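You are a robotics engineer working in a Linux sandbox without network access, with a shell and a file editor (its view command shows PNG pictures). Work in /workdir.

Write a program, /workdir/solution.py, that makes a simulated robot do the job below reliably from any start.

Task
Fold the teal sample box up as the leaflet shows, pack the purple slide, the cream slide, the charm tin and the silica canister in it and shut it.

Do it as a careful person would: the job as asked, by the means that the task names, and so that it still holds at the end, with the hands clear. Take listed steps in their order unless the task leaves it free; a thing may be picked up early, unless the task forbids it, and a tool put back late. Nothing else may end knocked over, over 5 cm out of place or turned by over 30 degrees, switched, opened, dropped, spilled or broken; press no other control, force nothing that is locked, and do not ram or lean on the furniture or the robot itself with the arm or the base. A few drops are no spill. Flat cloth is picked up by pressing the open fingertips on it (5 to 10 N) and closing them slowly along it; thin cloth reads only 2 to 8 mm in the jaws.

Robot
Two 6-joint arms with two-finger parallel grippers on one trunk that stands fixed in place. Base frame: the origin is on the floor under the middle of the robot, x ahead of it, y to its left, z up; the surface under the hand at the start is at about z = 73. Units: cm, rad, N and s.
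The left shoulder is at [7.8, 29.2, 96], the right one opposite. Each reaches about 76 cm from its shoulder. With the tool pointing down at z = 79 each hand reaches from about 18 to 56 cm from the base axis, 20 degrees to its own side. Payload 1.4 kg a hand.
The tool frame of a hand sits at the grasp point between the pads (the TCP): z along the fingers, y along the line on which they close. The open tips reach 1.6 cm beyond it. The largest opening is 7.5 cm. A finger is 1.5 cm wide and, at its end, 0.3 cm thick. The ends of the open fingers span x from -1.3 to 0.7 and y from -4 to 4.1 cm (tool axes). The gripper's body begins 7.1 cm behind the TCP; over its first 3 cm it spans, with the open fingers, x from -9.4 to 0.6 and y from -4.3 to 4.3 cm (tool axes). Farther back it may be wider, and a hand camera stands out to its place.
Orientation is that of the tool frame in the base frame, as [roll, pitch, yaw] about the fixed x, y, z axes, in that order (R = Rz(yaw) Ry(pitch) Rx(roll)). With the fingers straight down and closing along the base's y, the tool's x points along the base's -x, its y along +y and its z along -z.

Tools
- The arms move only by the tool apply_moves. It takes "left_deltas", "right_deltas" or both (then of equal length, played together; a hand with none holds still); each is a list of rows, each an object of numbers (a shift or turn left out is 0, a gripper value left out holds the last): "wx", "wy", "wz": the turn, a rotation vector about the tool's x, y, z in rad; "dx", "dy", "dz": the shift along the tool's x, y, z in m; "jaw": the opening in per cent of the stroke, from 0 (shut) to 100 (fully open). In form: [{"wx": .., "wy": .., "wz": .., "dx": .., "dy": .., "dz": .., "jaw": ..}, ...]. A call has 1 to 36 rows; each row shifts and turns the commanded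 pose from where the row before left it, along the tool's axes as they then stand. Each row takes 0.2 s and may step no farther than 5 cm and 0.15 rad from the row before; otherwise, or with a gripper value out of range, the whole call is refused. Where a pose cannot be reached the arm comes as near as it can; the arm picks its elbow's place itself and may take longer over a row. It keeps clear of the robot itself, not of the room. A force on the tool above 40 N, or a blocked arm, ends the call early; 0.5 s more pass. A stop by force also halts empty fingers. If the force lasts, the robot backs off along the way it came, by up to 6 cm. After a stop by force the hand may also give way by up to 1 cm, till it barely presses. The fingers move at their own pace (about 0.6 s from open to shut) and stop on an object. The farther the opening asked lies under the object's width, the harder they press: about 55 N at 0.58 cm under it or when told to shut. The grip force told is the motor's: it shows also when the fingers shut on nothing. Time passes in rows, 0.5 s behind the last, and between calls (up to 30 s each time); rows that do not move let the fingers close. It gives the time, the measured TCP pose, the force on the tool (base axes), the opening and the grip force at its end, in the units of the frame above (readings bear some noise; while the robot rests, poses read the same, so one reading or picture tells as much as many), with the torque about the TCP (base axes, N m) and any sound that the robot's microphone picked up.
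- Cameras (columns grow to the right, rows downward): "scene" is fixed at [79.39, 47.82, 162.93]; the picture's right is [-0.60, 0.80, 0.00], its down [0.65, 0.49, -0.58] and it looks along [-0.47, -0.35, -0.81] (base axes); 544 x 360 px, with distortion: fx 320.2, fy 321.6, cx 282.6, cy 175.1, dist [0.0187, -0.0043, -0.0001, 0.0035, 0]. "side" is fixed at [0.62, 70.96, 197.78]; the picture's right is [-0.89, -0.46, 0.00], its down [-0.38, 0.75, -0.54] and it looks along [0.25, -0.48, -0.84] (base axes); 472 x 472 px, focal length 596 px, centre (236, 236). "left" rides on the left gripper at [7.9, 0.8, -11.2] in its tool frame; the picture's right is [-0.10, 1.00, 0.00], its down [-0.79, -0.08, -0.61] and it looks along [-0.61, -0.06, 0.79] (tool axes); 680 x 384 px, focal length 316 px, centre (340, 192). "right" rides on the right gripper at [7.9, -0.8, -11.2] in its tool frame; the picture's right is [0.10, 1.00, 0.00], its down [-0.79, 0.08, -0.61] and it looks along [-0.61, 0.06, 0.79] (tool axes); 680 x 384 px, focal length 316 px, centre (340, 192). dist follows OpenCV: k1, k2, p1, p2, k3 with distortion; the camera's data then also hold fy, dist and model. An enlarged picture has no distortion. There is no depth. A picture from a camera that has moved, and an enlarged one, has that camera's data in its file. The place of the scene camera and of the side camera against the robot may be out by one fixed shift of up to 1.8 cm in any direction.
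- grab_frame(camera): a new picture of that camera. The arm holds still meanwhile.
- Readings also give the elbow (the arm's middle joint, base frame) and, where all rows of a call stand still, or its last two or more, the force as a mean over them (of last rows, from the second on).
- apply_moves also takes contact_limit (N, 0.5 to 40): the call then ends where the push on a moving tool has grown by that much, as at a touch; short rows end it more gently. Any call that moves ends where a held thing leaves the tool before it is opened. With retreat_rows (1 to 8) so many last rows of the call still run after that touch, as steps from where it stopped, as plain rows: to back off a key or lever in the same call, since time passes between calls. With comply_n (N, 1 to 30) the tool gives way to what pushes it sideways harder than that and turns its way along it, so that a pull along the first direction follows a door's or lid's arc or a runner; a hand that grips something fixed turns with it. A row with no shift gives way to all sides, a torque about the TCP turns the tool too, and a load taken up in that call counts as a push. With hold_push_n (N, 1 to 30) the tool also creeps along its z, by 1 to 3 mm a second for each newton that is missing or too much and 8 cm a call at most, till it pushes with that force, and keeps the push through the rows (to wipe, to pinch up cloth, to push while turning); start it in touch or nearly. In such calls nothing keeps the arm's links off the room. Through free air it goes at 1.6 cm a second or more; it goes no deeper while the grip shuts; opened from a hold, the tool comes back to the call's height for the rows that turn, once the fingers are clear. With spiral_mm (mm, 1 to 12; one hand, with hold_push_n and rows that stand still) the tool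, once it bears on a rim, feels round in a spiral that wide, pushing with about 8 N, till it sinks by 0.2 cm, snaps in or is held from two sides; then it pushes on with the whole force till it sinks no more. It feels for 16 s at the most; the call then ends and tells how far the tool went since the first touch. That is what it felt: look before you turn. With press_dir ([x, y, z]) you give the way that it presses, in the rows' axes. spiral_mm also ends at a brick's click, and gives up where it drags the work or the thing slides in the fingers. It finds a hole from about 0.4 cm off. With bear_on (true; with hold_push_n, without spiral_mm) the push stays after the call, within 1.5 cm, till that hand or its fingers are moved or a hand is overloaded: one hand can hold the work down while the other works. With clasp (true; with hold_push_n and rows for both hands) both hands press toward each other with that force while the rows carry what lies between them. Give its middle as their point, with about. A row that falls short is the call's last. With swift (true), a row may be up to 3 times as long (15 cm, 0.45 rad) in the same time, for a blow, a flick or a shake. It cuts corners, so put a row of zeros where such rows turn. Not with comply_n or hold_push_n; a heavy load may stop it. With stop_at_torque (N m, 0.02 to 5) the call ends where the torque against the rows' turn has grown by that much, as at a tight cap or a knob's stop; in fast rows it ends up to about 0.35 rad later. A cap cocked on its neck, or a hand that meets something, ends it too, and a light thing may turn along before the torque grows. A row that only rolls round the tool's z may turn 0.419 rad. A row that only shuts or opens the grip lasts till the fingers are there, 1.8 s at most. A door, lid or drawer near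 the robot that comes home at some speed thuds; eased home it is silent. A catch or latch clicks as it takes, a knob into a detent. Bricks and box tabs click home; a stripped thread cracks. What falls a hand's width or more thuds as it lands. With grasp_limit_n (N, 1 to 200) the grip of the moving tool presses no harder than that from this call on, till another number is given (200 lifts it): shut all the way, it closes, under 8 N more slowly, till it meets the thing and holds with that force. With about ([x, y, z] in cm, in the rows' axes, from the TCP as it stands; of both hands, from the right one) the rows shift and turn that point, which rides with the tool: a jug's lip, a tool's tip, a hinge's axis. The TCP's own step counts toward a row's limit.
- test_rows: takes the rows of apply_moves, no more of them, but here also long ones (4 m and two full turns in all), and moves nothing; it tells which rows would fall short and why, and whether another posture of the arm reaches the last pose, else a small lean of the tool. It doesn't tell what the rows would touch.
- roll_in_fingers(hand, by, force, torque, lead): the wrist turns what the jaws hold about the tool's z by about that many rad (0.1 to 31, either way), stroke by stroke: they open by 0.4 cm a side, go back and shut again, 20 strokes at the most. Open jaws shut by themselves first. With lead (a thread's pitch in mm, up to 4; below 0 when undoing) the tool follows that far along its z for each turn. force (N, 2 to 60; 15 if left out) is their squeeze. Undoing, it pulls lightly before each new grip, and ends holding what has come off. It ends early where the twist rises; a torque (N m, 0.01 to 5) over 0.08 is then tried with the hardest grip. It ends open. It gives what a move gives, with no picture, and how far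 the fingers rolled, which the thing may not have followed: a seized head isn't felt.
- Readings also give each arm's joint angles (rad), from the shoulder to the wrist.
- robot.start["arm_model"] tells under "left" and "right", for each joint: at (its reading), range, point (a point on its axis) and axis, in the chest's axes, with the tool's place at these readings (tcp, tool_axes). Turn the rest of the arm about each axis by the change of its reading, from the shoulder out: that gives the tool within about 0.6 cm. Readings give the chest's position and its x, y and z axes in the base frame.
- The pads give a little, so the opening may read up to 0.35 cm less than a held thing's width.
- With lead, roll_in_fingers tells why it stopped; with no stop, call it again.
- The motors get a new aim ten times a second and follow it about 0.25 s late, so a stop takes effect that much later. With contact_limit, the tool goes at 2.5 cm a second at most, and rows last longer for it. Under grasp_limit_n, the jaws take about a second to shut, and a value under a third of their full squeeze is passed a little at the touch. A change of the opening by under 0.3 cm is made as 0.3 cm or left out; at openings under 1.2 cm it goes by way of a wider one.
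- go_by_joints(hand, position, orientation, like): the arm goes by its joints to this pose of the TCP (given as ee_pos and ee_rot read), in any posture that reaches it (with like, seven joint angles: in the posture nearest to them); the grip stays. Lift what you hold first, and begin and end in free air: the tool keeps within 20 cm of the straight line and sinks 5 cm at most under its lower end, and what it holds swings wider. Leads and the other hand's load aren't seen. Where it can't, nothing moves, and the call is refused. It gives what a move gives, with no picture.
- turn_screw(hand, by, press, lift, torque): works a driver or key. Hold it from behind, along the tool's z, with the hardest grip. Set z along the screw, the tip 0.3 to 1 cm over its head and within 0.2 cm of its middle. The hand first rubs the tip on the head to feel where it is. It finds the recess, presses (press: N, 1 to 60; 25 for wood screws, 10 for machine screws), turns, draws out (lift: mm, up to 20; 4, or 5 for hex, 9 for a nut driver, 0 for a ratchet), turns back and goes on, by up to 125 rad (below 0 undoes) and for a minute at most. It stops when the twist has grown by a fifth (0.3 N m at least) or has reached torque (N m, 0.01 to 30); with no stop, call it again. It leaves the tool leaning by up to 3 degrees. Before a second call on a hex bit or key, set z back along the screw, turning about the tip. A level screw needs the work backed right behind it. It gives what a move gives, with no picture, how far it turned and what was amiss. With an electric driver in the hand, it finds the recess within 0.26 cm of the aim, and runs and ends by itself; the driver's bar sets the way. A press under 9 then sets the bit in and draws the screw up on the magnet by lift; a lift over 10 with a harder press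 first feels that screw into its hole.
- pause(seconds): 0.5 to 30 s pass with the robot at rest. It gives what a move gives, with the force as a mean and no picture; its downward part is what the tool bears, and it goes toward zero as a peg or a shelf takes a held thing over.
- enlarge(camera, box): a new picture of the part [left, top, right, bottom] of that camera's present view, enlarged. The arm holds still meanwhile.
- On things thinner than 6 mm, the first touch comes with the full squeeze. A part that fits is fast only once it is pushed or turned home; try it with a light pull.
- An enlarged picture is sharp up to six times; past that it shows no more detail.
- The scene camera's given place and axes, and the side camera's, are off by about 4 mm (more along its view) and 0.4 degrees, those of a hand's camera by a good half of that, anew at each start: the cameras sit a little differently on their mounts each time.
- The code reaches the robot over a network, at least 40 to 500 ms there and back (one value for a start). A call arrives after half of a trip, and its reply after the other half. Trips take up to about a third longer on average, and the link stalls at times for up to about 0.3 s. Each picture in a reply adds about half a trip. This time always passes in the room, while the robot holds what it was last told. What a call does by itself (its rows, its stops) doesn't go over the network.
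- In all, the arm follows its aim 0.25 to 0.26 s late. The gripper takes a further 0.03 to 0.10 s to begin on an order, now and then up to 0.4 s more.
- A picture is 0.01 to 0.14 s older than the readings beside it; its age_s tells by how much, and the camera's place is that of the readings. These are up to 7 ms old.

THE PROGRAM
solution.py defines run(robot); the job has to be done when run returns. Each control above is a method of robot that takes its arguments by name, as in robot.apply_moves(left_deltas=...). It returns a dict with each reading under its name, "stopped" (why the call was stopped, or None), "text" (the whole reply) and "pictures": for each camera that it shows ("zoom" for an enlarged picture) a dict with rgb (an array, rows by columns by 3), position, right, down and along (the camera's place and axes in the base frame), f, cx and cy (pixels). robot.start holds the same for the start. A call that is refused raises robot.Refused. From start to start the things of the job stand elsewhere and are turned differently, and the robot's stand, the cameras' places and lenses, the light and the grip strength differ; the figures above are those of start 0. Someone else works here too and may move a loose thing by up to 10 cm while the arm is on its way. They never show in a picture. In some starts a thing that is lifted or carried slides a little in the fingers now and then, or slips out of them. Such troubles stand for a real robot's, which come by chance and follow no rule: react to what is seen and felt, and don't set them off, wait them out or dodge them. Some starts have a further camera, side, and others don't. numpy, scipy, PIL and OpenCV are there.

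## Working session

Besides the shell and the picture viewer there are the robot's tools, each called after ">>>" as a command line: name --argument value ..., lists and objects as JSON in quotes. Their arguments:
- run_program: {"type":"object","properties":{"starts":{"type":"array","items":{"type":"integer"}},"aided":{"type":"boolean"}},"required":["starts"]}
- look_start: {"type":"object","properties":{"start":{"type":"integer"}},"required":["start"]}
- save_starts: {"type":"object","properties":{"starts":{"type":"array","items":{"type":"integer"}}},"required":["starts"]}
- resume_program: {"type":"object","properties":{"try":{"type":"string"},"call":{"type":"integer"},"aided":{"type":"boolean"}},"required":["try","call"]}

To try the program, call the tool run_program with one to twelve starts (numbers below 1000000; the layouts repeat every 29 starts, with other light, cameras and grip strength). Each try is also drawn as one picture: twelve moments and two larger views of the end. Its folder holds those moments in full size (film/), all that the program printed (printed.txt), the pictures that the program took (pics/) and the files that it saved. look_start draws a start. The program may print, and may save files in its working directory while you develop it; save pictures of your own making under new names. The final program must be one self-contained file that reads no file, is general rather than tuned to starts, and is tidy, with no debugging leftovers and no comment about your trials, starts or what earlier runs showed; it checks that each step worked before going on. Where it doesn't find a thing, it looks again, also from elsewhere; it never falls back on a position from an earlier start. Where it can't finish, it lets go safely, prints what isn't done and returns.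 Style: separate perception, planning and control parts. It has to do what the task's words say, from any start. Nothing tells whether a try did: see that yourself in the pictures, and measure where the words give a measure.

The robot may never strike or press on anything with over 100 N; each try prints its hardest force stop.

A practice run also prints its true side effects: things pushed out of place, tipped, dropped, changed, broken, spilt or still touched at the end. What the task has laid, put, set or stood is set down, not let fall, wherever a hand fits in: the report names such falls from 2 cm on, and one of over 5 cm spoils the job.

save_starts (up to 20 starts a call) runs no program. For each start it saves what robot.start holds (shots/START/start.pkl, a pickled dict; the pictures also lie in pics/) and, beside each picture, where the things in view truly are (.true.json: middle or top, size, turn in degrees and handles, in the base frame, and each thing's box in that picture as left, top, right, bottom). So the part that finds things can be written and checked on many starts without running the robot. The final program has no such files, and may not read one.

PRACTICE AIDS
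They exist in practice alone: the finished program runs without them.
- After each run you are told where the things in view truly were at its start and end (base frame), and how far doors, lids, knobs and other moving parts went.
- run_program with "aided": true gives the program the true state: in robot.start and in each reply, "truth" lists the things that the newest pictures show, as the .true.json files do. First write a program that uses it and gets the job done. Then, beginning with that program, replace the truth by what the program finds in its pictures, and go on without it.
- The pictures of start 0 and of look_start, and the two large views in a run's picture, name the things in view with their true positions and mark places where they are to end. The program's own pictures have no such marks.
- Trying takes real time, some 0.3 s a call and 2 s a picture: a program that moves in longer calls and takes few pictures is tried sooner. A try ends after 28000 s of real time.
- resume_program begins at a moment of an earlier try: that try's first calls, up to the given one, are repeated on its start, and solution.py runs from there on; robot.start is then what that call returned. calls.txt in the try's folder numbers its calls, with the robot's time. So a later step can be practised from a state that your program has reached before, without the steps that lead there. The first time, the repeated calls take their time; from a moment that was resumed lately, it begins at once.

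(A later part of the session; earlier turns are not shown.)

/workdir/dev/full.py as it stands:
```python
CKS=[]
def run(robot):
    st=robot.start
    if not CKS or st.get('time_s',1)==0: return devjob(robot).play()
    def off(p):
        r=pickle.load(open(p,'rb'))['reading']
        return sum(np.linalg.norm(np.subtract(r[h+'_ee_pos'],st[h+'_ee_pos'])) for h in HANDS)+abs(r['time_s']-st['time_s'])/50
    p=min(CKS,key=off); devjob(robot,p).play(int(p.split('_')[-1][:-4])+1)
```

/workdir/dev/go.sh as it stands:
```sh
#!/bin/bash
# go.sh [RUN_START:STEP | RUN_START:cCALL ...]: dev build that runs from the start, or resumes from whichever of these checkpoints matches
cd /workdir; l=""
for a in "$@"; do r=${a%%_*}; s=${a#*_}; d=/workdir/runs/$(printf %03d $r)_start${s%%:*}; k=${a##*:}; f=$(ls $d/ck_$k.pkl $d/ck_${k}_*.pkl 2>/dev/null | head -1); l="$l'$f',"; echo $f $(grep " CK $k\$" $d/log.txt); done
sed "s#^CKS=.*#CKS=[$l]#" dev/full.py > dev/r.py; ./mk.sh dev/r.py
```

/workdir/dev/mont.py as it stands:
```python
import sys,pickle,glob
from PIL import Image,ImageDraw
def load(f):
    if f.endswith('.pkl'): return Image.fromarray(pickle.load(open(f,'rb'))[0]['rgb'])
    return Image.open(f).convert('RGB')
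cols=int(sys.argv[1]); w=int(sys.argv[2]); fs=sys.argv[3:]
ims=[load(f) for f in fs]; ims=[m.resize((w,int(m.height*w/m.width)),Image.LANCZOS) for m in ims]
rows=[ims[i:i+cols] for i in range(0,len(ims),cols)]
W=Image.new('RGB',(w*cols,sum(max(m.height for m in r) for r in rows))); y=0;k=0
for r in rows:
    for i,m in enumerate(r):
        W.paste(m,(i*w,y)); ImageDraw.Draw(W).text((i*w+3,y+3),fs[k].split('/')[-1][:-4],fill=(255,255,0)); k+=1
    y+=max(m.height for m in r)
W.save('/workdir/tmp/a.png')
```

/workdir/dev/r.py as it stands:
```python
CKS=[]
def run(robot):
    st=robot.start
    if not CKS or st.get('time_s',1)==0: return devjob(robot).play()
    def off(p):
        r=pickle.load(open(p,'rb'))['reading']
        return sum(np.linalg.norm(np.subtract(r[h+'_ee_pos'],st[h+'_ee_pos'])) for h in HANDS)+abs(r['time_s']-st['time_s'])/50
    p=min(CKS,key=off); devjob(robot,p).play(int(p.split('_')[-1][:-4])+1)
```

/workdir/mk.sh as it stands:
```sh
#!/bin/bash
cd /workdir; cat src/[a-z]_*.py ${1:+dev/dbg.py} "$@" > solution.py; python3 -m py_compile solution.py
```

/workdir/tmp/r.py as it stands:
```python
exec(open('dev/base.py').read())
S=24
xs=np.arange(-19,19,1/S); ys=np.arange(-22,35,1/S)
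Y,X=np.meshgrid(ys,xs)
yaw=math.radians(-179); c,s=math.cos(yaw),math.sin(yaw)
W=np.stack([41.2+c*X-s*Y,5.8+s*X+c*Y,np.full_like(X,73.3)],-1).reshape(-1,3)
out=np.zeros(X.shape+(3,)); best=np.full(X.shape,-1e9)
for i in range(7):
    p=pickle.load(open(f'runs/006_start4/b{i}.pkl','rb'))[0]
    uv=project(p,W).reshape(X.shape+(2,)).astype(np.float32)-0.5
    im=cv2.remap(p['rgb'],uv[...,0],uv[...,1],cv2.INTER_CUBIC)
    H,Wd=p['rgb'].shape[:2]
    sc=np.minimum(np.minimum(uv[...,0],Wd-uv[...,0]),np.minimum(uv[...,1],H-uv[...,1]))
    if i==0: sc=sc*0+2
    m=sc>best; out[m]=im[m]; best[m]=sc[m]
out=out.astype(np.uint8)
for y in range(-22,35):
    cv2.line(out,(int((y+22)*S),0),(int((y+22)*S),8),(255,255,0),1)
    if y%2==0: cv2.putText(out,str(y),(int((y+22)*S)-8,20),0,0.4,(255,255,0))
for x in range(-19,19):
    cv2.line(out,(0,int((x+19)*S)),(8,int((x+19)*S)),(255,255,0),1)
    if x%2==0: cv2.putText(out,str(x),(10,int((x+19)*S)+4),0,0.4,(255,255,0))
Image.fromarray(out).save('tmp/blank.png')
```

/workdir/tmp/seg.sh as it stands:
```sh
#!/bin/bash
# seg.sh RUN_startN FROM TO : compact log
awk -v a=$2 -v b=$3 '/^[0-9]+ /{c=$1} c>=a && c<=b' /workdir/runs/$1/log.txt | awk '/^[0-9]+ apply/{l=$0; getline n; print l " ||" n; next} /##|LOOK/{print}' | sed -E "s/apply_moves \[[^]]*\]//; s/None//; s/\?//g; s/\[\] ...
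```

>>> resume_program --try "127_start428" --call 548 --aided true

```text
start 428: the program ran to its end; ended at 2055 s after 121 calls; force stops 1, the hardest at 40 N; side effects: none; picture: runs/128_start428/film.png
truly, at the start (base frame, cm): teal sample box middle [32.4, 10.3, 73.1], turned 6.0 degrees; purple slide middle [30.4, 54.1, 75.2], turned 112.0 degrees; teal sample box inside top [32.4, 10.5, 73.3], turned 6.0 degrees; cream slide middle [53.0, 49.6, 75.2], turned 173.0 degrees; charm tin middle [44.8, -23.5, 74.1], turned -149.0 degrees; silica canister middle [51.3, -32.7, 74.5], turned -132.0 degrees; teal sample box inner wall middle [34.2, -6.7, 73.1], turned to -0.0 degrees (shut 90.0, open 0.0); teal sample box wall top middle [33.9, -3.5, 73.1], turned to -0.0 degrees (shut 90.0, open 0.0); teal sample box front wall middle [33.5, -0.2, 73.1], turned to -0.0 degrees (shut 90.0, open 0.0); teal sample box left front ear middle [19.9, -1.3, 73.1], turned to -0.0 degrees (shut 90.0, open 0.0); teal sample box right front ear middle [47.0, 1.6, 73.1], turned to -0.0 degrees (shut 90.0, open 0.0); teal sample box left side middle [18.8, 8.9, 73.1], turned to -0.0 degrees (shut 90.0, open 0.0); teal sample box lid middle [30.2, 30.9, 73.1], turned to 0.0 degrees (shut 90.0, open 0.0); teal sample box back wall middle [31.3, 20.9, 73.1], turned to -0.0 degrees (shut 90.0, open 0.0); teal sample box right side middle [45.9, 11.8, 73.1], turned to 0.0 degrees (shut 90.0, open 0.0); teal sample box left lid wing middle [17.8, 30.0, 73.1], turned to 0.0 degrees (shut 90.0, open 0.0)
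truly, at the end (base frame, cm): teal sample box middle [42.0, -7.6, 73.1], turned 1.0 degrees; purple slide middle [44.3, -9.6, 75.5], turned 92.0 degrees; cream slide middle [44.3, -3.2, 75.5], turned 89.0 degrees; charm tin middle [34.7, -9.6, 74.4], turned -45.0 degrees; silica canister middle [34.7, -4.6, 74.8], turned 139.0 degrees; teal sample box left front ear middle [34.4, -15.0, 76.1], turned to 89.6 degrees (shut 90.0, open 0.0); teal sample box wall top middle [42.1, -14.9, 79.1], turned to 84.6 degrees (shut 90.0, open 0.0); teal sample box front wall middle [42.1, -15.3, 76.1], turned to 89.6 degrees (shut 90.0, open 0.0); teal sample box inner wall middle [42.1, -14.6, 76.2], turned to 95.8 degrees (shut 90.0, open 0.0); teal sample box lid flap middle [42.1, -14.2, 76.0], turned to 84.3 degrees (shut 90.0, open 0.0); teal sample box left side middle [31.4, -7.7, 76.1], turned to 89.6 degrees (shut 90.0, open 0.0); teal sample box left lid wing middle [31.9, -7.2, 76.5], turned to 92.7 degrees (shut 90.0, open 0.0); teal sample box right front ear middle [49.8, -14.8, 76.1], turned to 89.6 degrees (shut 90.0, open 0.0); teal sample box lid middle [42.0, -6.9, 78.8], turned to 94.2 degrees (shut 90.0, open 0.0); teal sample box left back ear middle [34.2, -0.3, 76.1], turned to 89.5 degrees (shut 90.0, open 0.0); teal sample box right lid wing middle [52.1, -7.0, 76.5], turned to 94.0 degrees (shut 90.0, open 0.0)
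truly, parts that move: teal sample box inner wall turns from 90 (shut) to 0 (open) degrees: -0 at the start, -0 to 109.8 on the way, 95.8 at the end; teal sample box wall top turns from 90 (shut) to 0 (open) degrees: -0 at the start, -0.2 to 84.6 on the way, 84.6 at the end; teal sample box front wall turns from 90 (shut) to 0 (open) degrees: -0 at the start, -0.2 to 90.8 on the way, 89.6 at the end; teal sample box left front ear turns from 90 (shut) to 0 (open) degrees: -0 at the start, -13 to 172 on the way, 89.6 at the end; teal sample box right front ear turns from 90 (shut) to 0 (open) degrees: -0 at the start, -45.2 to 171.5 on the way, 89.6 at the end; teal sample box left side turns from 90 (shut) to 0 (open) degrees: -0 at the start, -0 to 137.7 on the way, 89.6 at the end; teal sample box lid turns from 90 (shut) to 0 (open) degrees: 0 at the start, -0.9 to 94.2 on the way, 94.2 at the end; teal sample box back wall turns from 90 (shut) to 0 (open) degrees: -0 at the start, -1.5 to 90.5 on the way, 88 at the end
6 c563 purp>box
7 c580 crea>box
8 c595 char>box
9 c611 sili>box
11 c664 lid=85 lid=83
END [42.0 -7.6 1.0] front=90 top=85 inner=96 back=88? lid=94 flap=84 s+=90? s-=90 fe+=90 fe-=90 be+=90? be-=90 w+=94? w-=93 purp[2.3 -2.0 2.5] crea[2.4 4.4 2.5] char[-7.3 -1.9 1.4] sili[-7.2 3.1 1.8]
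```

```bash
cd /workdir && dev/go.sh
```

```text
(no output)
```

>>> run_program --starts '[416,429,430,434,418,420]' --aided true

```text
start 416: the program ran to its end; ended at 2316 s after 750 calls; force stops 0; side effects: none; picture: runs/129_start416/film.png
truly, at the start (base frame, cm): teal sample box middle [48.9, 4.9, 73.1], turned 149.0 degrees; purple slide middle [50.3, 50.3, 75.2], turned 180.0 degrees; teal sample box inside top [48.8, 4.8, 73.3], turned 149.0 degrees; cream slide middle [69.5, 48.5, 75.2], turned 176.0 degrees; charm tin middle [50.1, -29.1, 74.1], turned 100.0 degrees; silica canister middle [57.1, -25.5, 74.5], turned 60.0 degrees; teal sample box lid flap middle [33.4, -21.1, 73.1], turned to -0.0 degrees (shut 90.0, open 0.0); gift tray middle [50.0, 75.0, 74.1], turned -90.0 degrees; folded teal t-shirt middle [56.3, 74.9, 74.4], turned -91.0 degrees; teal sample box left lid wing middle [48.8, -19.5, 73.1], turned to 0.0 degrees (shut 90.0, open 0.0); teal sample box lid middle [38.3, -12.9, 73.1], turned to -0.0 degrees (shut 90.0, open 0.0); teal sample box right lid wing middle [27.4, -6.8, 73.1], turned to 0.0 degrees (shut 90.0, open 0.0); teal sample box right front ear middle [42.5, 20.7, 73.1], turned to -0.0 degrees (shut 90.0, open 0.0)
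truly, at the end (base frame, cm): teal sample box middle [39.4, 8.4, 73.1], turned 175.0 degrees; purple slide middle [42.1, 11.7, 75.5], turned 87.0 degrees; teal sample box inside top [39.4, 8.3, 73.3], turned 175.0 degrees; cream slide middle [41.1, 4.9, 75.5], turned 88.0 degrees; charm tin middle [32.1, 11.2, 74.4], turned 94.0 degrees; silica canister middle [31.8, 6.3, 74.8], turned 129.0 degrees; teal sample box right front ear middle [32.3, 16.4, 76.1], turned to 89.6 degrees (shut 90.0, open 0.0); teal sample box wall top middle [40.0, 15.8, 79.1], turned to 84.0 degrees (shut 90.0, open 0.0); teal sample box front wall middle [40.1, 16.1, 76.1], turned to 89.6 degrees (shut 90.0, open 0.0); teal sample box inner wall middle [40.0, 15.4, 76.2], turned to 95.3 degrees (shut 90.0, open 0.0); teal sample box lid flap middle [40.0, 14.9, 75.9], turned to 85.4 degrees (shut 90.0, open 0.0); teal sample box right side middle [28.8, 9.3, 76.1], turned to 89.7 degrees (shut 90.0, open 0.0); teal sample box right lid wing middle [29.4, 8.8, 76.5], turned to 94.5 degrees (shut 90.0, open 0.0); teal sample box left front ear middle [47.7, 15.1, 76.1], turned to 89.6 degrees (shut 90.0, open 0.0); teal sample box lid middle [39.4, 7.7, 78.7], turned to 94.4 degrees (shut 90.0, open 0.0); teal sample box right back ear middle [31.1, 1.8, 76.1], turned to 89.8 degrees (shut 90.0, open 0.0)
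truly, parts that move: teal sample box lid flap turns from 90 (shut) to 0 (open) degrees: -0 at the start, -0 to 106.3 on the way, 85.4 at the end; teal sample box left lid wing turns from 90 (shut) to 0 (open) degrees: 0 at the start, -0.3 to 172 on the way, 93.8 at the end; teal sample box lid turns from 90 (shut) to 0 (open) degrees: -0 at the start, -1.2 to 94.4 on the way, 94.4 at the end; teal sample box right lid wing turns from 90 (shut) to 0 (open) degrees: 0 at the start, 0 to 172 on the way, 94.5 at the end; teal sample box right front ear turns from 90 (shut) to 0 (open) degrees: -0 at the start, -23.5 to 171.8 on the way, 89.6 at the end; teal sample box back wall turns from 90 (shut) to 0 (open) degrees: -0 at the start, -0.2 to 90.5 on the way, 88 at the end; teal sample box left back ear turns from 90 (shut) to 0 (open) degrees: 0 at the start, -39.8 to 168.9 on the way, 89.6 at the end; teal sample box right side turns from 90 (shut) to 0 (open) degrees: 0 at the start, 0 to 144.1 on the way, 89.7 at the end
0 c29 [26.3 -46.7 -1.5]
1 c63 char>table sili>table
2 c231 boxx2 s-=11 box s-=89 box s+=7x2 box s+=86x2
3 c334 fe+=95 be+=93 fe-=95 be-=92 s+=87
4 c398 inner=6 front=43 front=89 front=88
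5 c603 w-=15x2 w-=94 w+=7 box boxx2 w+=94x2 flap=9 flap=56 box back=31
6 c620 purp>box
7 c657 crea>box (no way) crea>table crea>box
8 c674 char>box
9 c694 sili>box
11 c744 lid=89 lid=87
END [39.4 8.4 175.0] front=90 top=84 inner=95 back=88? lid=94 flap=85 s+=90 s-=90? fe+=90 fe-=90 be+=90 be-=90? w+=94 w-=94? purp[-2.4 -3.5 2.5] crea[-2.0 3.3 2.5] char[7.5 -2.2 1.4] sili[7.4 2.8 1.8]

start 429: the program ran to its end; ended at 2238 s after 700 calls; force stops 2, the hardest at 40 N; side effects: none; picture: runs/129_start429/film.png
truly, at the start (base frame, cm): teal sample box middle [43.0, -4.1, 73.1], turned 168.0 degrees; purple slide middle [38.1, 27.5, 75.2], turned 36.0 degrees; teal sample box inside top [42.9, -4.3, 73.3], turned 168.0 degrees; cream slide middle [56.9, 30.1, 75.2], turned 48.0 degrees; charm tin middle [42.2, -45.7, 74.1], turned 133.0 degrees; silica canister middle [68.3, -42.7, 74.5], turned 55.0 degrees; teal sample box right front ear middle [31.8, 8.7, 73.1], turned to -0.0 degrees (shut 90.0, open 0.0); teal sample box inner wall middle [46.5, 12.7, 73.1], turned to -0.0 degrees (shut 90.0, open 0.0); teal sample box wall top middle [45.8, 9.5, 73.1], turned to -0.0 degrees (shut 90.0, open 0.0); teal sample box front wall middle [45.2, 6.3, 73.1], turned to -0.0 degrees (shut 90.0, open 0.0); teal sample box right side middle [29.7, -1.3, 73.1], turned to -0.0 degrees (shut 90.0, open 0.0); teal sample box right back ear middle [27.6, -11.4, 73.1], turned to 0.0 degrees (shut 90.0, open 0.0); teal sample box right lid wing middle [26.5, -22.2, 73.1], turned to 0.0 degrees (shut 90.0, open 0.0); teal sample box back wall middle [40.8, -14.5, 73.1], turned to -0.0 degrees (shut 90.0, open 0.0); teal sample box lid middle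 [38.7, -24.4, 73.1], turned to -0.0 degrees (shut 90.0, open 0.0); teal sample box left front ear middle [58.4, 3.2, 73.1], turned to -0.0 degrees (shut 90.0, open 0.0)
truly, at the end (base frame, cm): teal sample box middle [39.6, 9.3, 73.1], turned -178.0 degrees; purple slide middle [42.1, 11.4, 75.5], turned 91.0 degrees; charm tin middle [32.2, 11.2, 74.4], turned 86.0 degrees; silica canister middle [32.4, 6.2, 74.8], turned 130.0 degrees; teal sample box wall top middle [39.3, 16.6, 79.1], turned to 86.5 degrees (shut 90.0, open 0.0); teal sample box right front ear middle [31.7, 16.3, 76.0], turned to 89.7 degrees (shut 90.0, open 0.0); teal sample box front wall middle [39.3, 16.9, 76.1], turned to 89.5 degrees (shut 90.0, open 0.0); teal sample box inner wall middle [39.4, 16.2, 76.2], turned to 92.8 degrees (shut 90.0, open 0.0); teal sample box lid flap middle [39.4, 15.8, 75.9], turned to 85.2 degrees (shut 90.0, open 0.0); teal sample box left front ear middle [47.0, 16.9, 76.0], turned to 89.6 degrees (shut 90.0, open 0.0); teal sample box right side middle [29.0, 8.8, 76.1], turned to 91.1 degrees (shut 90.0, open 0.0); teal sample box right lid wing middle [29.6, 8.4, 76.5], turned to 94.5 degrees (shut 90.0, open 0.0); gift tray middle [50.0, 55.0, 74.1], turned -90.0 degrees; teal sample box lid middle [39.7, 8.6, 78.7], turned to 94.6 degrees (shut 90.0, open 0.0); folded teal t-shirt middle [56.3, 54.9, 74.4], turned -91.0 degrees; teal sample box left lid wing middle [49.7, 9.2, 76.5], turned to 94.5 degrees (shut 90.0, open 0.0)
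truly, parts that move: teal sample box right front ear turns from 90 (shut) to 0 (open) degrees: -0 at the start, -38.5 to 172 on the way, 89.7 at the end; teal sample box inner wall turns from 90 (shut) to 0 (open) degrees: -0 at the start, -0 to 109.1 on the way, 92.8 at the end; teal sample box wall top turns from 90 (shut) to 0 (open) degrees: -0 at the start, -0.1 to 89.7 on the way, 86.5 at the end; teal sample box front wall turns from 90 (shut) to 0 (open) degrees: -0 at the start, -0.2 to 90.6 on the way, 89.5 at the end; teal sample box right side turns from 90 (shut) to 0 (open) degrees: -0 at the start, -0 to 138.5 on the way, 91.1 at the end; teal sample box right back ear turns from 90 (shut) to 0 (open) degrees: 0 at the start, -38.5 to 172 on the way, 89.6 at the end; teal sample box right lid wing turns from 90 (shut) to 0 (open) degrees: 0 at the start, 0 to 172 on the way, 94.5 at the end; teal sample box back wall turns from 90 (shut) to 0 (open) degrees: -0 at the start, -0.7 to 90.4 on the way, 88 at the end
0 c29 [24.6 -66.4 -3.0]
1 c63 purp>table crea>table
2 c208 box s-=10x2 s-=89 box s+=11 s+=90x2
3 c357 fe+=97 !out of reach box be+=95x2 fe-=96 !stopped in row 8 (right hand): the force on the tool passed  be-=95x2
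4 c420 inner=7 front=44 front=89 front=89
5 c546 box w-=10 w-=95 w+=11 w+=95 flap=7 flap=54 back=32
6 c562 purp>box
7 c589 crea>box crea>box
8 c605 char>box
9 c645 sili>box (no way) sili>table sili>box
11 c695 lid=85 lid=92
END [39.6 9.3 -178.0] front=90 top=86 inner=93 back=88? lid=95 flap=85 s+=91 s-=91? fe+=90 fe-=90 be+=90? be-=90? w+=94 w-=94? purp[-2.6 -2.0 2.5] crea[-2.5 4.7 2.5] char[7.3 -2.2 1.4] sili[7.3 2.8 1.8]

start 430: the program ran to its end; ended at 1929 s after 632 calls; force stops 0; side effects: none; picture: runs/129_start430/film.png
truly, at the start (base frame, cm): teal sample box middle [49.6, -11.7, 73.1], turned 162.0 degrees; purple slide middle [41.3, 21.5, 75.2], turned 32.0 degrees; teal sample box inside top [49.6, -11.9, 73.3], turned 162.0 degrees; cream slide middle [74.6, 25.9, 75.2], turned 168.0 degrees; charm tin middle [41.4, -53.6, 74.1], turned -27.0 degrees; silica canister middle [33.2, -47.2, 74.5], turned -21.0 degrees; teal sample box right front ear middle [39.8, 2.2, 73.1], turned to -0.0 degrees (shut 90.0, open 0.0); teal sample box right side middle [36.6, -7.6, 73.1], turned to 0.0 degrees (shut 90.0, open 0.0); teal sample box right back ear middle [33.5, -17.3, 73.1], turned to 0.0 degrees (shut 90.0, open 0.0); teal sample box right lid wing middle [31.3, -28.0, 73.1], turned to 0.0 degrees (shut 90.0, open 0.0); teal sample box wall top middle [53.9, 1.5, 73.1], turned to -0.0 degrees (shut 90.0, open 0.0); teal sample box front wall middle [52.9, -1.6, 73.1], turned to -0.0 degrees (shut 90.0, open 0.0); teal sample box inner wall middle [54.9, 4.6, 73.1], turned to -0.0 degrees (shut 90.0, open 0.0); teal sample box back wall middle [46.3, -21.9, 73.1], turned to -0.0 degrees (shut 90.0, open 0.0); teal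 sample box lid middle [43.3, -31.5, 73.1], turned to 0.0 degrees (shut 90.0, open 0.0); teal sample box lid flap middle [40.3, -40.6, 73.1], turned to -0.0 degrees (shut 90.0, open 0.0)
truly, at the end (base frame, cm): teal sample box middle [43.1, 7.0, 73.1], turned -180.0 degrees; purple slide middle [45.2, 9.0, 75.5], turned 91.0 degrees; teal sample box inside top [43.1, 6.8, 73.3], turned -180.0 degrees; cream slide middle [45.4, 2.6, 75.5], turned 91.0 degrees; charm tin middle [35.8, 8.8, 74.4], turned -57.0 degrees; silica canister middle [36.3, 3.8, 74.8], turned 85.0 degrees; teal sample box right front ear middle [35.4, 14.2, 76.1], turned to 89.6 degrees (shut 90.0, open 0.0); teal sample box wall top middle [43.1, 14.3, 79.1], turned to 81.5 degrees (shut 90.0, open 0.0); teal sample box front wall middle [43.1, 14.6, 76.1], turned to 89.6 degrees (shut 90.0, open 0.0); teal sample box inner wall middle [43.1, 13.9, 76.2], turned to 98.1 degrees (shut 90.0, open 0.0); teal sample box lid flap middle [43.1, 13.5, 75.9], turned to 84.9 degrees (shut 90.0, open 0.0); gift tray middle [50.0, 55.0, 74.1], turned -90.0 degrees; teal sample box right side middle [32.5, 6.9, 76.1], turned to 90.5 degrees (shut 90.0, open 0.0); teal sample box right lid wing middle [33.1, 6.4, 76.5], turned to 94.7 degrees (shut 90.0, open 0.0); teal sample box left front ear middle [50.7, 14.4, 76.0], turned to 89.6 degrees (shut 90.0, open 0.0); teal sample box lid middle [43.1, 6.3, 78.7], turned to 94.6 degrees (shut 90.0, open 0.0)
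truly, parts that move: teal sample box right front ear turns from 90 (shut) to 0 (open) degrees: -0 at the start, -38.5 to 172 on the way, 89.6 at the end; teal sample box right side turns from 90 (shut) to 0 (open) degrees: 0 at the start, 0 to 136.2 on the way, 90.5 at the end; teal sample box right back ear turns from 90 (shut) to 0 (open) degrees: 0 at the start, -38.5 to 172 on the way, 89.5 at the end; teal sample box right lid wing turns from 90 (shut) to 0 (open) degrees: 0 at the start, 0 to 172 on the way, 94.7 at the end; teal sample box wall top turns from 90 (shut) to 0 (open) degrees: -0 at the start, -0.1 to 92.9 on the way, 81.5 at the end; teal sample box front wall turns from 90 (shut) to 0 (open) degrees: -0 at the start, -0.2 to 90.6 on the way, 89.6 at the end; teal sample box inner wall turns from 90 (shut) to 0 (open) degrees: -0 at the start, -0 to 106.1 on the way, 98.1 at the end; teal sample box back wall turns from 90 (shut) to 0 (open) degrees: -0 at the start, -0.1 to 90.4 on the way, 88 at the end
0 c29 [29.7 -66.0 1.0]
1 c46 purp>table
2 c164 boxx2 s-=13x2 s-=90 box s+=14 s+=90
3 c260 fe+=97 be+=95 fe-=95 be-=94
4 c329 inner=7 front=44 front=90 front=90
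5 c447 w-=9 w-=97 w+=8 w+=94 flap=14 flap=54 back=32
6 c463 purp>box
7 c502 crea>box (no way) crea>table crea>box
8 c520 char>box
9 c578 sili>box sili>box !the sample has left the fingers sili>box !the sample has left the fingers sili>box
11 c627 lid=87 lid=82
END [43.1 7.0 -180.0] front=90 top=82 inner=98 back=88? lid=95 flap=85 s+=90 s-=91? fe+=90 fe-=90 be+=90? be-=90? w+=95 w-=95? purp[-2.1 -2.0 2.5] crea[-2.3 4.4 2.5] char[7.3 -1.8 1.4] sili[6.8 3.2 1.8]

start 434: the program ran to its end; ended at 2063 s after 647 calls; force stops 0; side effects: none; picture: runs/129_start434/film.png
truly, at the start (base frame, cm): teal sample box middle [49.2, 5.8, 73.1], turned 162.0 degrees; purple slide middle [72.9, 24.1, 75.2], turned 136.0 degrees; teal sample box inside top [49.1, 5.6, 73.3], turned 162.0 degrees; cream slide middle [74.0, 36.7, 75.2], turned 87.0 degrees; charm tin middle [48.6, -31.6, 74.1], turned -10.0 degrees; silica canister middle [61.7, -35.8, 74.5], turned 97.0 degrees; teal sample box right lid wing middle [30.7, -10.3, 73.1], turned to 0.0 degrees (shut 90.0, open 0.0); teal sample box right back ear middle [33.0, 0.4, 73.1], turned to 0.0 degrees (shut 90.0, open 0.0); teal sample box lid middle [42.6, -13.9, 73.1], turned to -0.0 degrees (shut 90.0, open 0.0); teal sample box lid flap middle [39.6, -23.0, 73.1], turned to -0.0 degrees (shut 90.0, open 0.0); teal sample box back wall middle [45.8, -4.3, 73.1], turned to -0.0 degrees (shut 90.0, open 0.0); teal sample box right side middle [36.2, 10.1, 73.1], turned to 0.0 degrees (shut 90.0, open 0.0); gift tray middle [50.0, 65.0, 74.1], turned -90.0 degrees; teal sample box right front ear middle [39.5, 19.8, 73.1], turned to -0.0 degrees (shut 90.0, open 0.0); teal sample box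 left lid wing middle [54.3, -18.1, 73.1], turned to 0.0 degrees (shut 90.0, open 0.0); folded teal t-shirt middle [56.3, 64.9, 74.4], turned -91.0 degrees
truly, at the end (base frame, cm): teal sample box middle [44.8, 9.4, 73.1], turned -178.0 degrees; purple slide middle [47.0, 11.8, 75.5], turned 88.0 degrees; teal sample box inside top [44.8, 9.2, 73.3], turned -178.0 degrees; cream slide middle [47.4, 5.5, 75.5], turned 88.0 degrees; charm tin middle [37.6, 11.4, 74.4], turned 65.0 degrees; silica canister middle [37.5, 6.4, 74.8], turned 113.0 degrees; teal sample box right front ear middle [36.8, 16.4, 76.1], turned to 89.6 degrees (shut 90.0, open 0.0); teal sample box wall top middle [44.5, 16.7, 79.1], turned to 84.8 degrees (shut 90.0, open 0.0); teal sample box front wall middle [44.5, 17.1, 76.1], turned to 89.5 degrees (shut 90.0, open 0.0); teal sample box inner wall middle [44.5, 16.4, 76.2], turned to 94.4 degrees (shut 90.0, open 0.0); teal sample box lid flap middle [44.5, 15.9, 75.9], turned to 85.2 degrees (shut 90.0, open 0.0); teal sample box right side middle [34.1, 9.0, 76.1], turned to 89.7 degrees (shut 90.0, open 0.0); teal sample box right lid wing middle [34.7, 8.6, 76.5], turned to 93.9 degrees (shut 90.0, open 0.0); teal sample box left front ear middle [52.2, 17.0, 76.1], turned to 89.6 degrees (shut 90.0, open 0.0); teal sample box lid middle [44.8, 8.7, 78.7], turned to 94.6 degrees (shut 90.0, open 0.0); gift tray middle [50.0, 65.0, 74.1], turned -90.0 degrees
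truly, parts that move: teal sample box right lid wing turns from 90 (shut) to 0 (open) degrees: 0 at the start, 0 to 172 on the way, 93.9 at the end; teal sample box right back ear turns from 90 (shut) to 0 (open) degrees: 0 at the start, -13.6 to 172 on the way, 89.5 at the end; teal sample box lid turns from 90 (shut) to 0 (open) degrees: -0 at the start, -0.6 to 94.6 on the way, 94.6 at the end; teal sample box lid flap turns from 90 (shut) to 0 (open) degrees: -0 at the start, -0 to 107.4 on the way, 85.2 at the end; teal sample box back wall turns from 90 (shut) to 0 (open) degrees: -0 at the start, -0.5 to 90.5 on the way, 88 at the end; teal sample box right side turns from 90 (shut) to 0 (open) degrees: 0 at the start, 0 to 138.5 on the way, 89.7 at the end; teal sample box right front ear turns from 90 (shut) to 0 (open) degrees: -0 at the start, -13.5 to 172 on the way, 89.6 at the end; teal sample box left lid wing turns from 90 (shut) to 0 (open) degrees: 0 at the start, -0.7 to 172 on the way, 94.8 at the end
0 c29 [26.5 -56.5 -2.0]
2 c171 boxx2 s-=7 box s-=90 box s+=11 s+=87x2
3 c274 fe+=96 be+=96 fe-=97 be-=89 s+=88
4 c338 inner=8 front=45 front=89 front=89
5 c477 w-=16x2 w-=96 w+=8 box w+=95 flap=11 flap=55 back=32
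6 c516 purp>box (no way) purp>table purp>box
7 c552 crea>box (no way) crea>table crea>box
8 c570 char>box
9 c585 sili>box
11 c642 lid=90 lid=82
END [44.8 9.4 -178.0] front=90 top=85 inner=94 back=88? lid=95 flap=85 s+=90 s-=90? fe+=90 fe-=90 be+=90? be-=90? w+=94 w-=95? purp[-2.3 -2.3 2.5] crea[-2.5 4.0 2.5] char[7.1 -2.3 1.4] sili[7.4 2.7 1.8]

start 418: the program ran to its end; ended at 2347 s after 777 calls; force stops 5, the hardest at 42 N; side effects: none; picture: runs/129_start418/film.png
truly, at the start (base frame, cm): teal sample box middle [43.2, -16.0, 73.1], turned -164.0 degrees; purple slide middle [48.9, 25.5, 75.2], turned -54.0 degrees; teal sample box inside top [43.2, -16.1, 73.3], turned -164.0 degrees; cream slide middle [63.0, 19.7, 75.2], turned -8.0 degrees; charm tin middle [52.6, -52.9, 74.1], turned -174.0 degrees; silica canister middle [32.2, -40.3, 74.5], turned -109.0 degrees; gift tray middle [50.0, 55.0, 74.1], turned -90.0 degrees; folded teal t-shirt middle [56.3, 54.9, 74.4], turned -91.0 degrees; teal sample box right back ear middle [32.9, -29.6, 73.1], turned to 0.0 degrees (shut 90.0, open 0.0); teal sample box right side middle [30.1, -19.7, 73.1], turned to 0.0 degrees (shut 90.0, open 0.0); teal sample box back wall middle [46.1, -26.2, 73.1], turned to -0.0 degrees (shut 90.0, open 0.0); teal sample box right lid wing middle [37.0, -39.7, 73.1], turned to 0.0 degrees (shut 90.0, open 0.0); teal sample box right front ear middle [27.3, -9.8, 73.1], turned to -0.0 degrees (shut 90.0, open 0.0); teal sample box lid middle [48.9, -35.9, 73.1], turned to -0.0 degrees (shut 90.0, open 0.0); teal sample box front wall middle [40.2, -5.8, 73.1], turned to -0.0 degrees (shut 90.0, open 0.0); teal sample box wall top middle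 [39.3, -2.6, 73.1], turned to -0.0 degrees (shut 90.0, open 0.0)
truly, at the end (base frame, cm): teal sample box middle [41.5, 4.8, 73.1], turned -178.0 degrees; teal sample box inside top [41.5, 4.6, 73.3], turned -178.0 degrees; cream slide middle [38.5, 74.7, 75.2], turned 89.0 degrees; charm tin middle [52.6, -52.9, 74.1], turned -174.0 degrees; silica canister middle [35.4, -51.5, 74.5], turned -109.0 degrees; teal sample box wall top middle [41.2, 15.6, 78.5], turned to 23.8 degrees (shut 90.0, open 0.0); teal sample box lid flap middle [42.4, -25.5, 73.7], turned to 0.2 degrees (shut 90.0, open 0.0); teal sample box inner wall middle [41.2, 13.3, 80.5], turned to 62.5 degrees (shut 90.0, open 0.0); teal sample box right lid wing middle [29.7, -16.6, 73.5], turned to 0.2 degrees (shut 90.0, open 0.0); teal sample box right front ear middle [31.6, 11.6, 77.2], turned to 95.5 degrees (shut 90.0, open 0.0); teal sample box front wall middle [41.2, 14.0, 75.7], turned to 58.4 degrees (shut 90.0, open 0.0); teal sample box lid middle [42.1, -15.9, 73.5], turned to -0.4 degrees (shut 90.0, open 0.0); gift tray middle [50.0, 55.0, 74.1], turned -90.0 degrees; teal sample box left front ear middle [49.8, 12.2, 76.7], turned to 93.3 degrees (shut 90.0, open 0.0); teal sample box right side middle [29.3, 4.5, 75.7], turned to 59.3 degrees (shut 90.0, open 0.0); teal sample box right back ear middle [32.1, -2.8, 77.2], turned to 90.6 degrees (shut 90.0, open 0.0)
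truly, parts that move: teal sample box right back ear turns from 90 (shut) to 0 (open) degrees: 0 at the start, -38 to 163.6 on the way, 90.6 at the end; teal sample box right side turns from 90 (shut) to 0 (open) degrees: 0 at the start, 0 to 148.4 on the way, 59.3 at the end; teal sample box back wall turns from 90 (shut) to 0 (open) degrees: -0 at the start, -0.6 to 22.6 on the way, 1.6 at the end; teal sample box right lid wing turns from 90 (shut) to 0 (open) degrees: 0 at the start, 0 to 0.3 on the way, 0.2 at the end; teal sample box right front ear turns from 90 (shut) to 0 (open) degrees: -0 at the start, -37.5 to 172 on the way, 95.5 at the end; teal sample box lid turns from 90 (shut) to 0 (open) degrees: -0 at the start, -1 to 1.3 on the way, -0.4 at the end; teal sample box front wall turns from 90 (shut) to 0 (open) degrees: -0 at the start, -0.2 to 100.2 on the way, 58.4 at the end; teal sample box wall top turns from 90 (shut) to 0 (open) degrees: -0 at the start, -0.4 to 80.4 on the way, 23.8 at the end
0 c29 [29.1 -65.2 0.5]
1 c116 purp>table crea>table crea>table crea>table !the sample has left the fingers crea>table sili>table
2 c258 boxx2 s-=10x2 s-=90 box s+=16 s+=88x2
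3 c490 fe+=97 be+=90x2 fe-=93 be-=93 s+=62x6
FAIL the front wall 772 the inner wall springs out inner=5 front=43 s+=61x6 box !stopped in row 27 (left hand): the force on the tool passed  !stopped in row 36 (left hand): the force on the tool passed  !stopped in row 17 (left hand): the force on the tool passed  !stopped in row 32 (left hand): the force on the tool passed  !stopped in row 16 (left hand): the force on the tool passed  front=58x6 front=58 [41.5 4.8 -178.0] front=58 top=24 inner=62 back=2 s+=59 s-=76 fe+=96 fe-=93 be+=91 be-=92

start 420: the program ran to its end; ended at 2016 s after 654 calls; force stops 0; side effects: none; picture: runs/129_start420/film.png
truly, at the start (base frame, cm): teal sample box middle [45.1, 4.3, 73.1], turned -144.0 degrees; purple slide middle [49.4, 43.4, 75.2], turned -153.0 degrees; teal sample box inside top [45.2, 4.1, 73.3], turned -144.0 degrees; cream slide middle [61.3, 31.7, 75.2], turned -168.0 degrees; charm tin middle [50.5, -33.4, 74.1], turned -116.0 degrees; silica canister middle [44.0, -31.8, 74.5], turned -48.0 degrees; teal sample box inner wall middle [35.1, 18.2, 73.1], turned to -0.0 degrees (shut 90.0, open 0.0); teal sample box wall top middle [37.0, 15.6, 73.1], turned to -0.0 degrees (shut 90.0, open 0.0); teal sample box right side middle [34.0, -3.6, 73.1], turned to 0.0 degrees (shut 90.0, open 0.0); teal sample box right back ear middle [40.0, -12.0, 73.1], turned to 0.0 degrees (shut 90.0, open 0.0); teal sample box front wall middle [38.9, 12.9, 73.1], turned to -0.0 degrees (shut 90.0, open 0.0); teal sample box left front ear middle [50.2, 20.5, 73.1], turned to -0.0 degrees (shut 90.0, open 0.0); teal sample box right front ear middle [28.1, 4.7, 73.1], turned to -0.0 degrees (shut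 90.0, open 0.0); teal sample box right lid wing middle [47.3, -20.1, 73.1], turned to 0.0 degrees (shut 90.0, open 0.0); teal sample box left side middle [56.2, 12.2, 73.1], turned to 0.0 degrees (shut 90.0, open 0.0); teal sample box back wall middle [51.3, -4.4, 73.1], turned to -0.0 degrees (shut 90.0, open 0.0)
truly, at the end (base frame, cm): teal sample box middle [42.0, 8.0, 73.1], turned -179.0 degrees; purple slide middle [44.5, 10.7, 75.5], turned 84.0 degrees; teal sample box inside top [42.0, 7.8, 73.3], turned -179.0 degrees; cream slide middle [44.4, 4.4, 75.5], turned -89.0 degrees; charm tin middle [34.0, 9.7, 74.4], turned -147.0 degrees; silica canister middle [34.7, 4.9, 74.8], turned 42.0 degrees; teal sample box right front ear middle [34.2, 15.2, 76.0], turned to 89.6 degrees (shut 90.0, open 0.0); teal sample box wall top middle [41.9, 15.4, 79.1], turned to 82.2 degrees (shut 90.0, open 0.0); teal sample box front wall middle [41.8, 15.7, 76.1], turned to 89.6 degrees (shut 90.0, open 0.0); teal sample box inner wall middle [41.9, 15.0, 76.2], turned to 97.0 degrees (shut 90.0, open 0.0); teal sample box lid flap middle [41.9, 14.5, 75.9], turned to 85.2 degrees (shut 90.0, open 0.0); teal sample box right side middle [31.4, 7.9, 76.1], turned to 91.0 degrees (shut 90.0, open 0.0); teal sample box right lid wing middle [31.9, 7.4, 76.5], turned to 94.7 degrees (shut 90.0, open 0.0); teal sample box left front ear middle [49.6, 15.5, 76.1], turned to 89.6 degrees (shut 90.0, open 0.0); teal sample box lid middle [42.0, 7.3, 78.7], turned to 94.6 degrees (shut 90.0, open 0.0); teal sample box right back ear middle [34.4, 0.6, 76.0], turned to 89.6 degrees (shut 90.0, open 0.0)
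truly, parts that move: teal sample box inner wall turns from 90 (shut) to 0 (open) degrees: -0 at the start, -0 to 109.7 on the way, 97 at the end; teal sample box wall top turns from 90 (shut) to 0 (open) degrees: -0 at the start, -0.1 to 92.7 on the way, 82.2 at the end; teal sample box right side turns from 90 (shut) to 0 (open) degrees: 0 at the start, 0 to 138.7 on the way, 91 at the end; teal sample box right back ear turns from 90 (shut) to 0 (open) degrees: 0 at the start, -38.7 to 172 on the way, 89.6 at the end; teal sample box front wall turns from 90 (shut) to 0 (open) degrees: -0 at the start, -0.2 to 90.6 on the way, 89.6 at the end; teal sample box left front ear turns from 90 (shut) to 0 (open) degrees: -0 at the start, -39 to 172 on the way, 89.6 at the end; teal sample box right front ear turns from 90 (shut) to 0 (open) degrees: -0 at the start, -38.7 to 172 on the way, 89.6 at the end; teal sample box right lid wing turns from 90 (shut) to 0 (open) degrees: 0 at the start, 0 to 172 on the way, 94.7 at the end
0 c32 [26.7 -51.2 -1.5]
1 c73 purp>table purp>table crea>table
2 c230 boxx2 s-=14 s-=89 box s+=10 s+=91x2
3 c327 fe+=96 be+=95 fe-=95 be-=91
4 c392 inner=7 front=44 front=88 front=88
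5 c505 w-=12 w-=96 w+=9 w+=95 flap=9 flap=55 back=31
6 c522 purp>box
7 c561 crea>box (no way) crea>table crea>box
8 c580 char>box
9 c596 sili>box
11 c648 lid=85 lid=82
END [42.0 8.0 -179.0] front=90 top=82 inner=97 back=88? lid=95 flap=85 s+=91 s-=90? fe+=90 fe-=90 be+=90 be-=90? w+=95 w-=95? purp[-2.5 -2.7 2.5] crea[-2.3 3.6 2.5] char[8.0 -1.8 1.4] sili[7.4 3.0 1.8]
```

```bash
cd /workdir; W=150 tmp/seg.sh 129_start418 258 375 's/front=[-0-9]* //; s/\|\|.*//' | grep -v "^[0-9]* LOOK.* $" | awk '{k=$0; sub(/^[0-9]+ /,"",k); if(k!=l) print; l=k}' | head -90
```

```text
258 STEP the ears
258 TRY the front ear+ does not stay in ('front ear+', 'side+') 1
259 [42.8 6.9 179.0] top=1 s+=89 s-=89 fe+=-20 fe-=-21 be+=-20 be-=-21 
261 BEGIN right m=0.00 p=[4.3 5.0 1.9] z=[-0.50 -0.01 -0.87] x=[0.87 0.01 -0.50]
262 [42.8 6.9 179.0] top=1 s+=89 s-=89 fe+=-20 fe-=-21 be+=-20 be-=-21 
264 BEGIN left m=-0.51 p=[15.4 -11.5 2.6] z=[-0.07 0.59 -0.81] x=[0.69 0.61 0.38]
265 [42.8 6.9 179.0] top=1 s+=89 s-=89 fe+=-20 fe-=-21 be+=-20 be-=-21 
267 [42.8 7.0 179.0] top=1 s+=88 s-=89 fe+=62 fe-=-21 be+=-20 be-=-21 
268 [42.8 7.0 179.0] top=1 s+=80 s-=89 fe+=97 fe-=-21 be+=-20 be-=-21 
269 [42.8 7.0 179.0] top=1 s+=77 s-=89 fe+=131 fe-=-21 be+=-20 be-=-21 
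270 [42.8 7.0 179.0] top=1 s+=77 s-=89 fe+=163 fe-=-21 be+=-20 be-=-21 
271 [42.8 7.0 179.0] top=1 s+=77 s-=89 fe+=172 fe-=-21 be+=-20 be-=-21 
272 [42.8 7.0 179.0] top=1 s+=76 s-=89 fe+=172 fe-=-21 be+=-20 be-=-21 
273 [42.8 6.8 180.0] top=1 s+=28 s-=89 fe+=97 fe-=-21 be+=-2 be-=-21 
274 [42.8 6.8 180.0] top=1 s+=42 s-=89 fe+=96 fe-=-21 be+=-4 be-=-21 
275 [42.9 6.8 180.0] top=1 s+=43 s-=89 fe+=96 fe-=-21 be+=-4 be-=-21 
280 LOOK left 0.74 n196 err[0.1 0.3 -0.1] s+85/43 be+-18/-4
281 [42.9 6.8 180.0] top=1 s+=43 s-=89 fe+=96 fe-=-21 be+=-4 be-=-21 
285 LOOK right -1.00 n0 err[0.1 0.3 -0.1] s+85/43 be+-18/-4
286 [42.9 6.8 180.0] top=1 s+=43 s-=89 fe+=96 fe-=-21 be+=-4 be-=-21 
290 LOOK left -1.00 n0 err[0.1 0.3 -0.1] s+88/43 fe+-20/96 be+-18/-4
291 [42.9 6.8 180.0] top=1 s+=43 s-=89 fe+=96 fe-=-21 be+=-4 be-=-21 
294 LOOK right -1.00 n0 err[0.1 0.3 -0.1] s+88/43 fe+-20/96 be+-18/-4
296 [42.9 6.8 180.0] top=1 s+=43 s-=89 fe+=96 fe-=-21 be+=-4 be-=-21 
297 LOOK right 0.90 n188 err[0.1 0.2 -0.0] be+-18/-4
297 TRY the back ear+ does not stay in ('back ear+', 'side+') 1
298 [42.9 6.8 180.0] top=1 s+=43 s-=89 fe+=96 fe-=-21 be+=-4 be-=-21 
300 BEGIN left m=0.00 p=[0.1 -4.9 1.9] z=[0.13 0.22 -0.97] x=[0.48 0.84 0.26]
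301 [42.9 6.8 180.0] top=1 s+=43 s-=89 fe+=96 fe-=-21 be+=-4 be-=-21 
302 LOOK left 0.98 n106 err[0.1 0.2 0.0] be+-18/-4
303 [42.9 6.8 180.0] top=1 s+=43 s-=89 fe+=96 fe-=-21 be+=-4 be-=-21 
303 BEGIN right m=-0.59 p=[15.2 11.6 2.7] z=[-0.07 -0.59 -0.81] x=[0.69 -0.61 0.38]
304 [42.9 6.8 180.0] top=1 s+=43 s-=89 fe+=96 fe-=-21 be+=-4 be-=-21 
305 LOOK right 0.93 n85 err[0.1 0.2 0.0] be+-18/-4
306 [42.9 6.8 180.0] s+=64 s-=89 fe+=96 fe-=-21 be+=72 be-=-21 
307 [42.9 6.8 180.0] s+=59 s-=89 fe+=96 fe-=-21 be+=96 be-=-21 
308 [42.9 6.8 180.0] s+=54 s-=89 fe+=96 fe-=-21 be+=120 be-=-21 
309 [42.9 6.8 180.0] s+=45 s-=89 fe+=96 fe-=-21 be+=138 be-=-21 
310 [42.9 6.8 180.0] s+=37 s-=89 fe+=96 fe-=-21 be+=155 be-=-21 
312 [42.9 6.8 180.0] s+=55 s-=89 fe+=96 fe-=-21 be+=84 be-=-21 
313 [42.9 6.8 180.0] s+=46 s-=89 fe+=96 fe-=-21 be+=84 be-=-21 
319 LOOK right 0.88 n173 err[-0.0 0.4 0.2] be+-18/84
320 [42.9 6.8 180.0] s+=46 s-=89 fe+=96 fe-=-21 be+=84 be-=-21 
323 TRY the back ear+ does not stay in ('back ear+', 'side+') 2
324 [42.9 6.8 180.0] s+=46 s-=89 fe+=96 fe-=-21 be+=84 be-=-21 
326 BEGIN left m=0.00 p=[0.1 -4.9 1.9] z=[0.13 0.22 -0.97] x=[0.48 0.84 0.26]
327 [42.9 6.8 180.0] s+=46 s-=89 fe+=96 fe-=-21 be+=84 be-=-21 
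329 BEGIN right m=-0.91 p=[6.9 9.0 4.7] z=[-0.08 -0.31 -0.95] x=[0.61 -0.77 0.20]
330 [42.9 6.8 180.0] s+=46 s-=89 fe+=96 fe-=-21 be+=84 be-=-21 
332 [42.9 6.8 180.0] s+=46 s-=89 fe+=96 fe-=-21 be+=90 be-=-21 
333 [42.9 6.8 180.0] s+=46 s-=89 fe+=96 fe-=-21 be+=101 be-=-21 
334 [42.9 6.8 180.0] s+=46 s-=89 fe+=96 fe-=-21 be+=111 be-=-21 
335 [42.9 6.8 180.0] s+=46 s-=89 fe+=96 fe-=-21 be+=122 be-=-21 
336 [42.9 6.8 180.0] s+=46 s-=89 fe+=96 fe-=-21 be+=131 be-=-21 
337 [42.9 6.8 180.0] s+=46 s-=89 fe+=96 fe-=-21 be+=143 be-=-21 
338 [42.9 6.8 180.0] s+=46 s-=89 fe+=96 fe-=-21 be+=152 be-=-21 
339 [42.9 6.8 180.0] s+=46 s-=89 fe+=96 fe-=-21 be+=164 be-=-21 
341 [42.9 6.8 180.0] s+=79 s-=89 fe+=95 fe-=-21 be+=92 be-=-21 
342 [42.9 6.8 180.0] s+=51 s-=89 fe+=95 fe-=-21 be+=92 be-=-21 
343 [42.9 6.8 180.0] s+=51 s-=88 fe+=95 fe-=-21 be+=92 be-=-21 
348 TRY the front ear- does not stay in ('front ear-', 'side-') 1
349 [42.9 6.8 180.0] s+=51 s-=88 fe+=95 fe-=-21 be+=92 be-=-21 
351 BEGIN right m=0.00 p=[-4.0 5.3 1.9] z=[-0.00 -0.50 -0.87] x=[0.00 0.87 -0.50]
352 [42.9 6.8 180.0] s+=51 s-=88 fe+=95 fe-=-21 be+=92 be-=-21 
355 BEGIN left m=-0.70 p=[-15.9 -10.7 2.4] z=[-0.35 0.55 -0.76] x=[0.70 0.69 0.18]
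356 [42.9 6.8 180.0] s+=51 s-=88 fe+=95 fe-=-21 be+=92 be-=-21 
358 [42.9 6.8 180.0] s+=51 s-=89 fe+=95 fe-=75 be+=92 be-=-21 
359 [42.9 6.8 180.0] s+=51 s-=88 fe+=95 fe-=97 be+=92 be-=-21 
360 [42.9 6.8 180.0] s+=51 s-=80 fe+=95 fe-=121 be+=92 be-=-21 
361 [42.9 6.8 180.0] s+=51 s-=78 fe+=95 fe-=148 be+=92 be-=-21 
362 [42.9 6.8 180.0] s+=51 s-=77 fe+=95 fe-=170 be+=92 be-=-21 
364 [43.0 6.8 180.0] s+=51 s-=94 fe+=95 fe-=94 be+=92 be-=-21 
372 TRY the back ear- does not stay in ('back ear-', 'side-') 1
373 [43.0 6.8 180.0] s+=51 s-=94 fe+=95 fe-=94 be+=92 be-=-21 
375 BEGIN left m=-0.00 p=[-4.1 -5.0 1.9] z=[-0.26 0.00 -0.97] x=[0.97 -0.01 -0.26]
```

```bash
cd /workdir && awk '/^[0-9]+ /{c=$1} c>=265 && c<=276' runs/129_start418/log.txt | sed -E "s/apply_moves \[[^]]*\]//; s/fe-=.*//" | cut -c1-170; ls runs/129_start418/ck_c2[4-9]* runs/129_start418/ck_2*; sed -n 272,275p runs/129_start418/calls.txt | cut -c1-200; python3 dev/mont.py 2 640 runs/129_start418/v266_left.jpg runs/129_start418/v280_left.jpg
```

```text
265  None [] [42.8 6.9 179.0] top=1 s+=89 s-=89 fe+=-20 
      l gap 0.5 1d F[0.4 0.7 0.6] w0.0 | r gap 9.9 16d F[-1.2 -1.9 23.4] w5.94
266 LOOK left 1.00 n92 err[0.2 0.4 0.2] 
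267  None [] [42.8 7.0 179.0] top=1 s+=88 s-=89 fe+=62 
      l gap 1.3 2d F[-1.0 1.6 -1.0] w0.0 | r gap 9.9 16d F[-1.7 -1.7 23.4] w5.94
      feel push 0.7 lag 0.61 give 0.31
268  None [] [42.8 7.0 179.0] top=1 s+=80 s-=89 fe+=97 
      l gap 1.1 2d F[1.7 1.3 0.3] w0.0 | r gap 9.9 16d F[-2.0 -1.9 23.5] w5.94
      feel push 2.1 lag -0.03 give 0.31
269  None [] [42.8 7.0 179.0] top=1 s+=77 s-=89 fe+=131 
      l gap 0.8 1d F[-2.3 0.6 0.2] w0.0 | r gap 9.9 16d F[-0.5 -1.5 23.0] w5.94
      feel push 2.1 lag -0.40 give 0.43
270  None [] [42.8 7.0 179.0] top=1 s+=77 s-=89 fe+=163 
      l gap 0.8 1d F[2.0 1.1 0.4] w0.0 | r gap 9.9 16d F[-0.8 -2.1 24.0] w5.94
      feel push 1.4 lag -0.51 give 0.62
271  None [] [42.8 7.0 179.0] top=1 s+=77 s-=89 fe+=172 
      l gap 1.5 3d F[3.1 1.0 -0.9] w0.0 | r gap 9.9 16d F[-1.2 -2.4 22.3] w5.94
      feel push 0.8 lag 0.64 give 0.82
272  None [] [42.8 7.0 179.0] top=1 s+=76 s-=89 fe+=172 
      l gap 1.8 4d F[3.9 1.6 1.0] w0.0 | r gap 9.9 16d F[-1.5 -2.1 23.3] w5.94
      feel push 1.3 lag 0.62 give 0.82
273  None [] [42.8 6.8 180.0] top=1 s+=28 s-=89 fe+=97 
      l gap 2.8 6d F[-1.8 2.5 3.2] w0.0 | r gap 9.9 16d F[-2.1 -2.4 24.0] w5.94
274  None [] [42.8 6.8 180.0] top=1 s+=42 s-=89 fe+=96 
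      l gap 0.9 1d F[-0.2 0.2 -3.3] w0.0 | r gap 9.8 16d F[-0.5 -2.4 23.7] w5.94
275  None [] [42.9 6.8 180.0] top=1 s+=43 s-=89 fe+=96 
      l gap 0.5 0d F[-0.2 -0.6 -1.4] w7.5 | r gap 9.9 16d F[-1.1 -2.9 22.9] w5.94
276  None [] [42.9 6.8 180.0] top=1 s+=43 s-=89 fe+=96 
      l gap 0.5 0d F[0.6 0.1 -1.1] w7.5 | r gap 0.6 1d F[-0.6 0.9 -0.6] w5.98
runs/129_start418/ck_2.pkl
runs/129_start418/ck_c258_2.pkl
runs/129_start418/ck_c297_2.pkl
272 797.3 s apply_moves
273 805.1 s apply_moves
274 807.1 s apply_moves
275 811.3 s apply_moves
```

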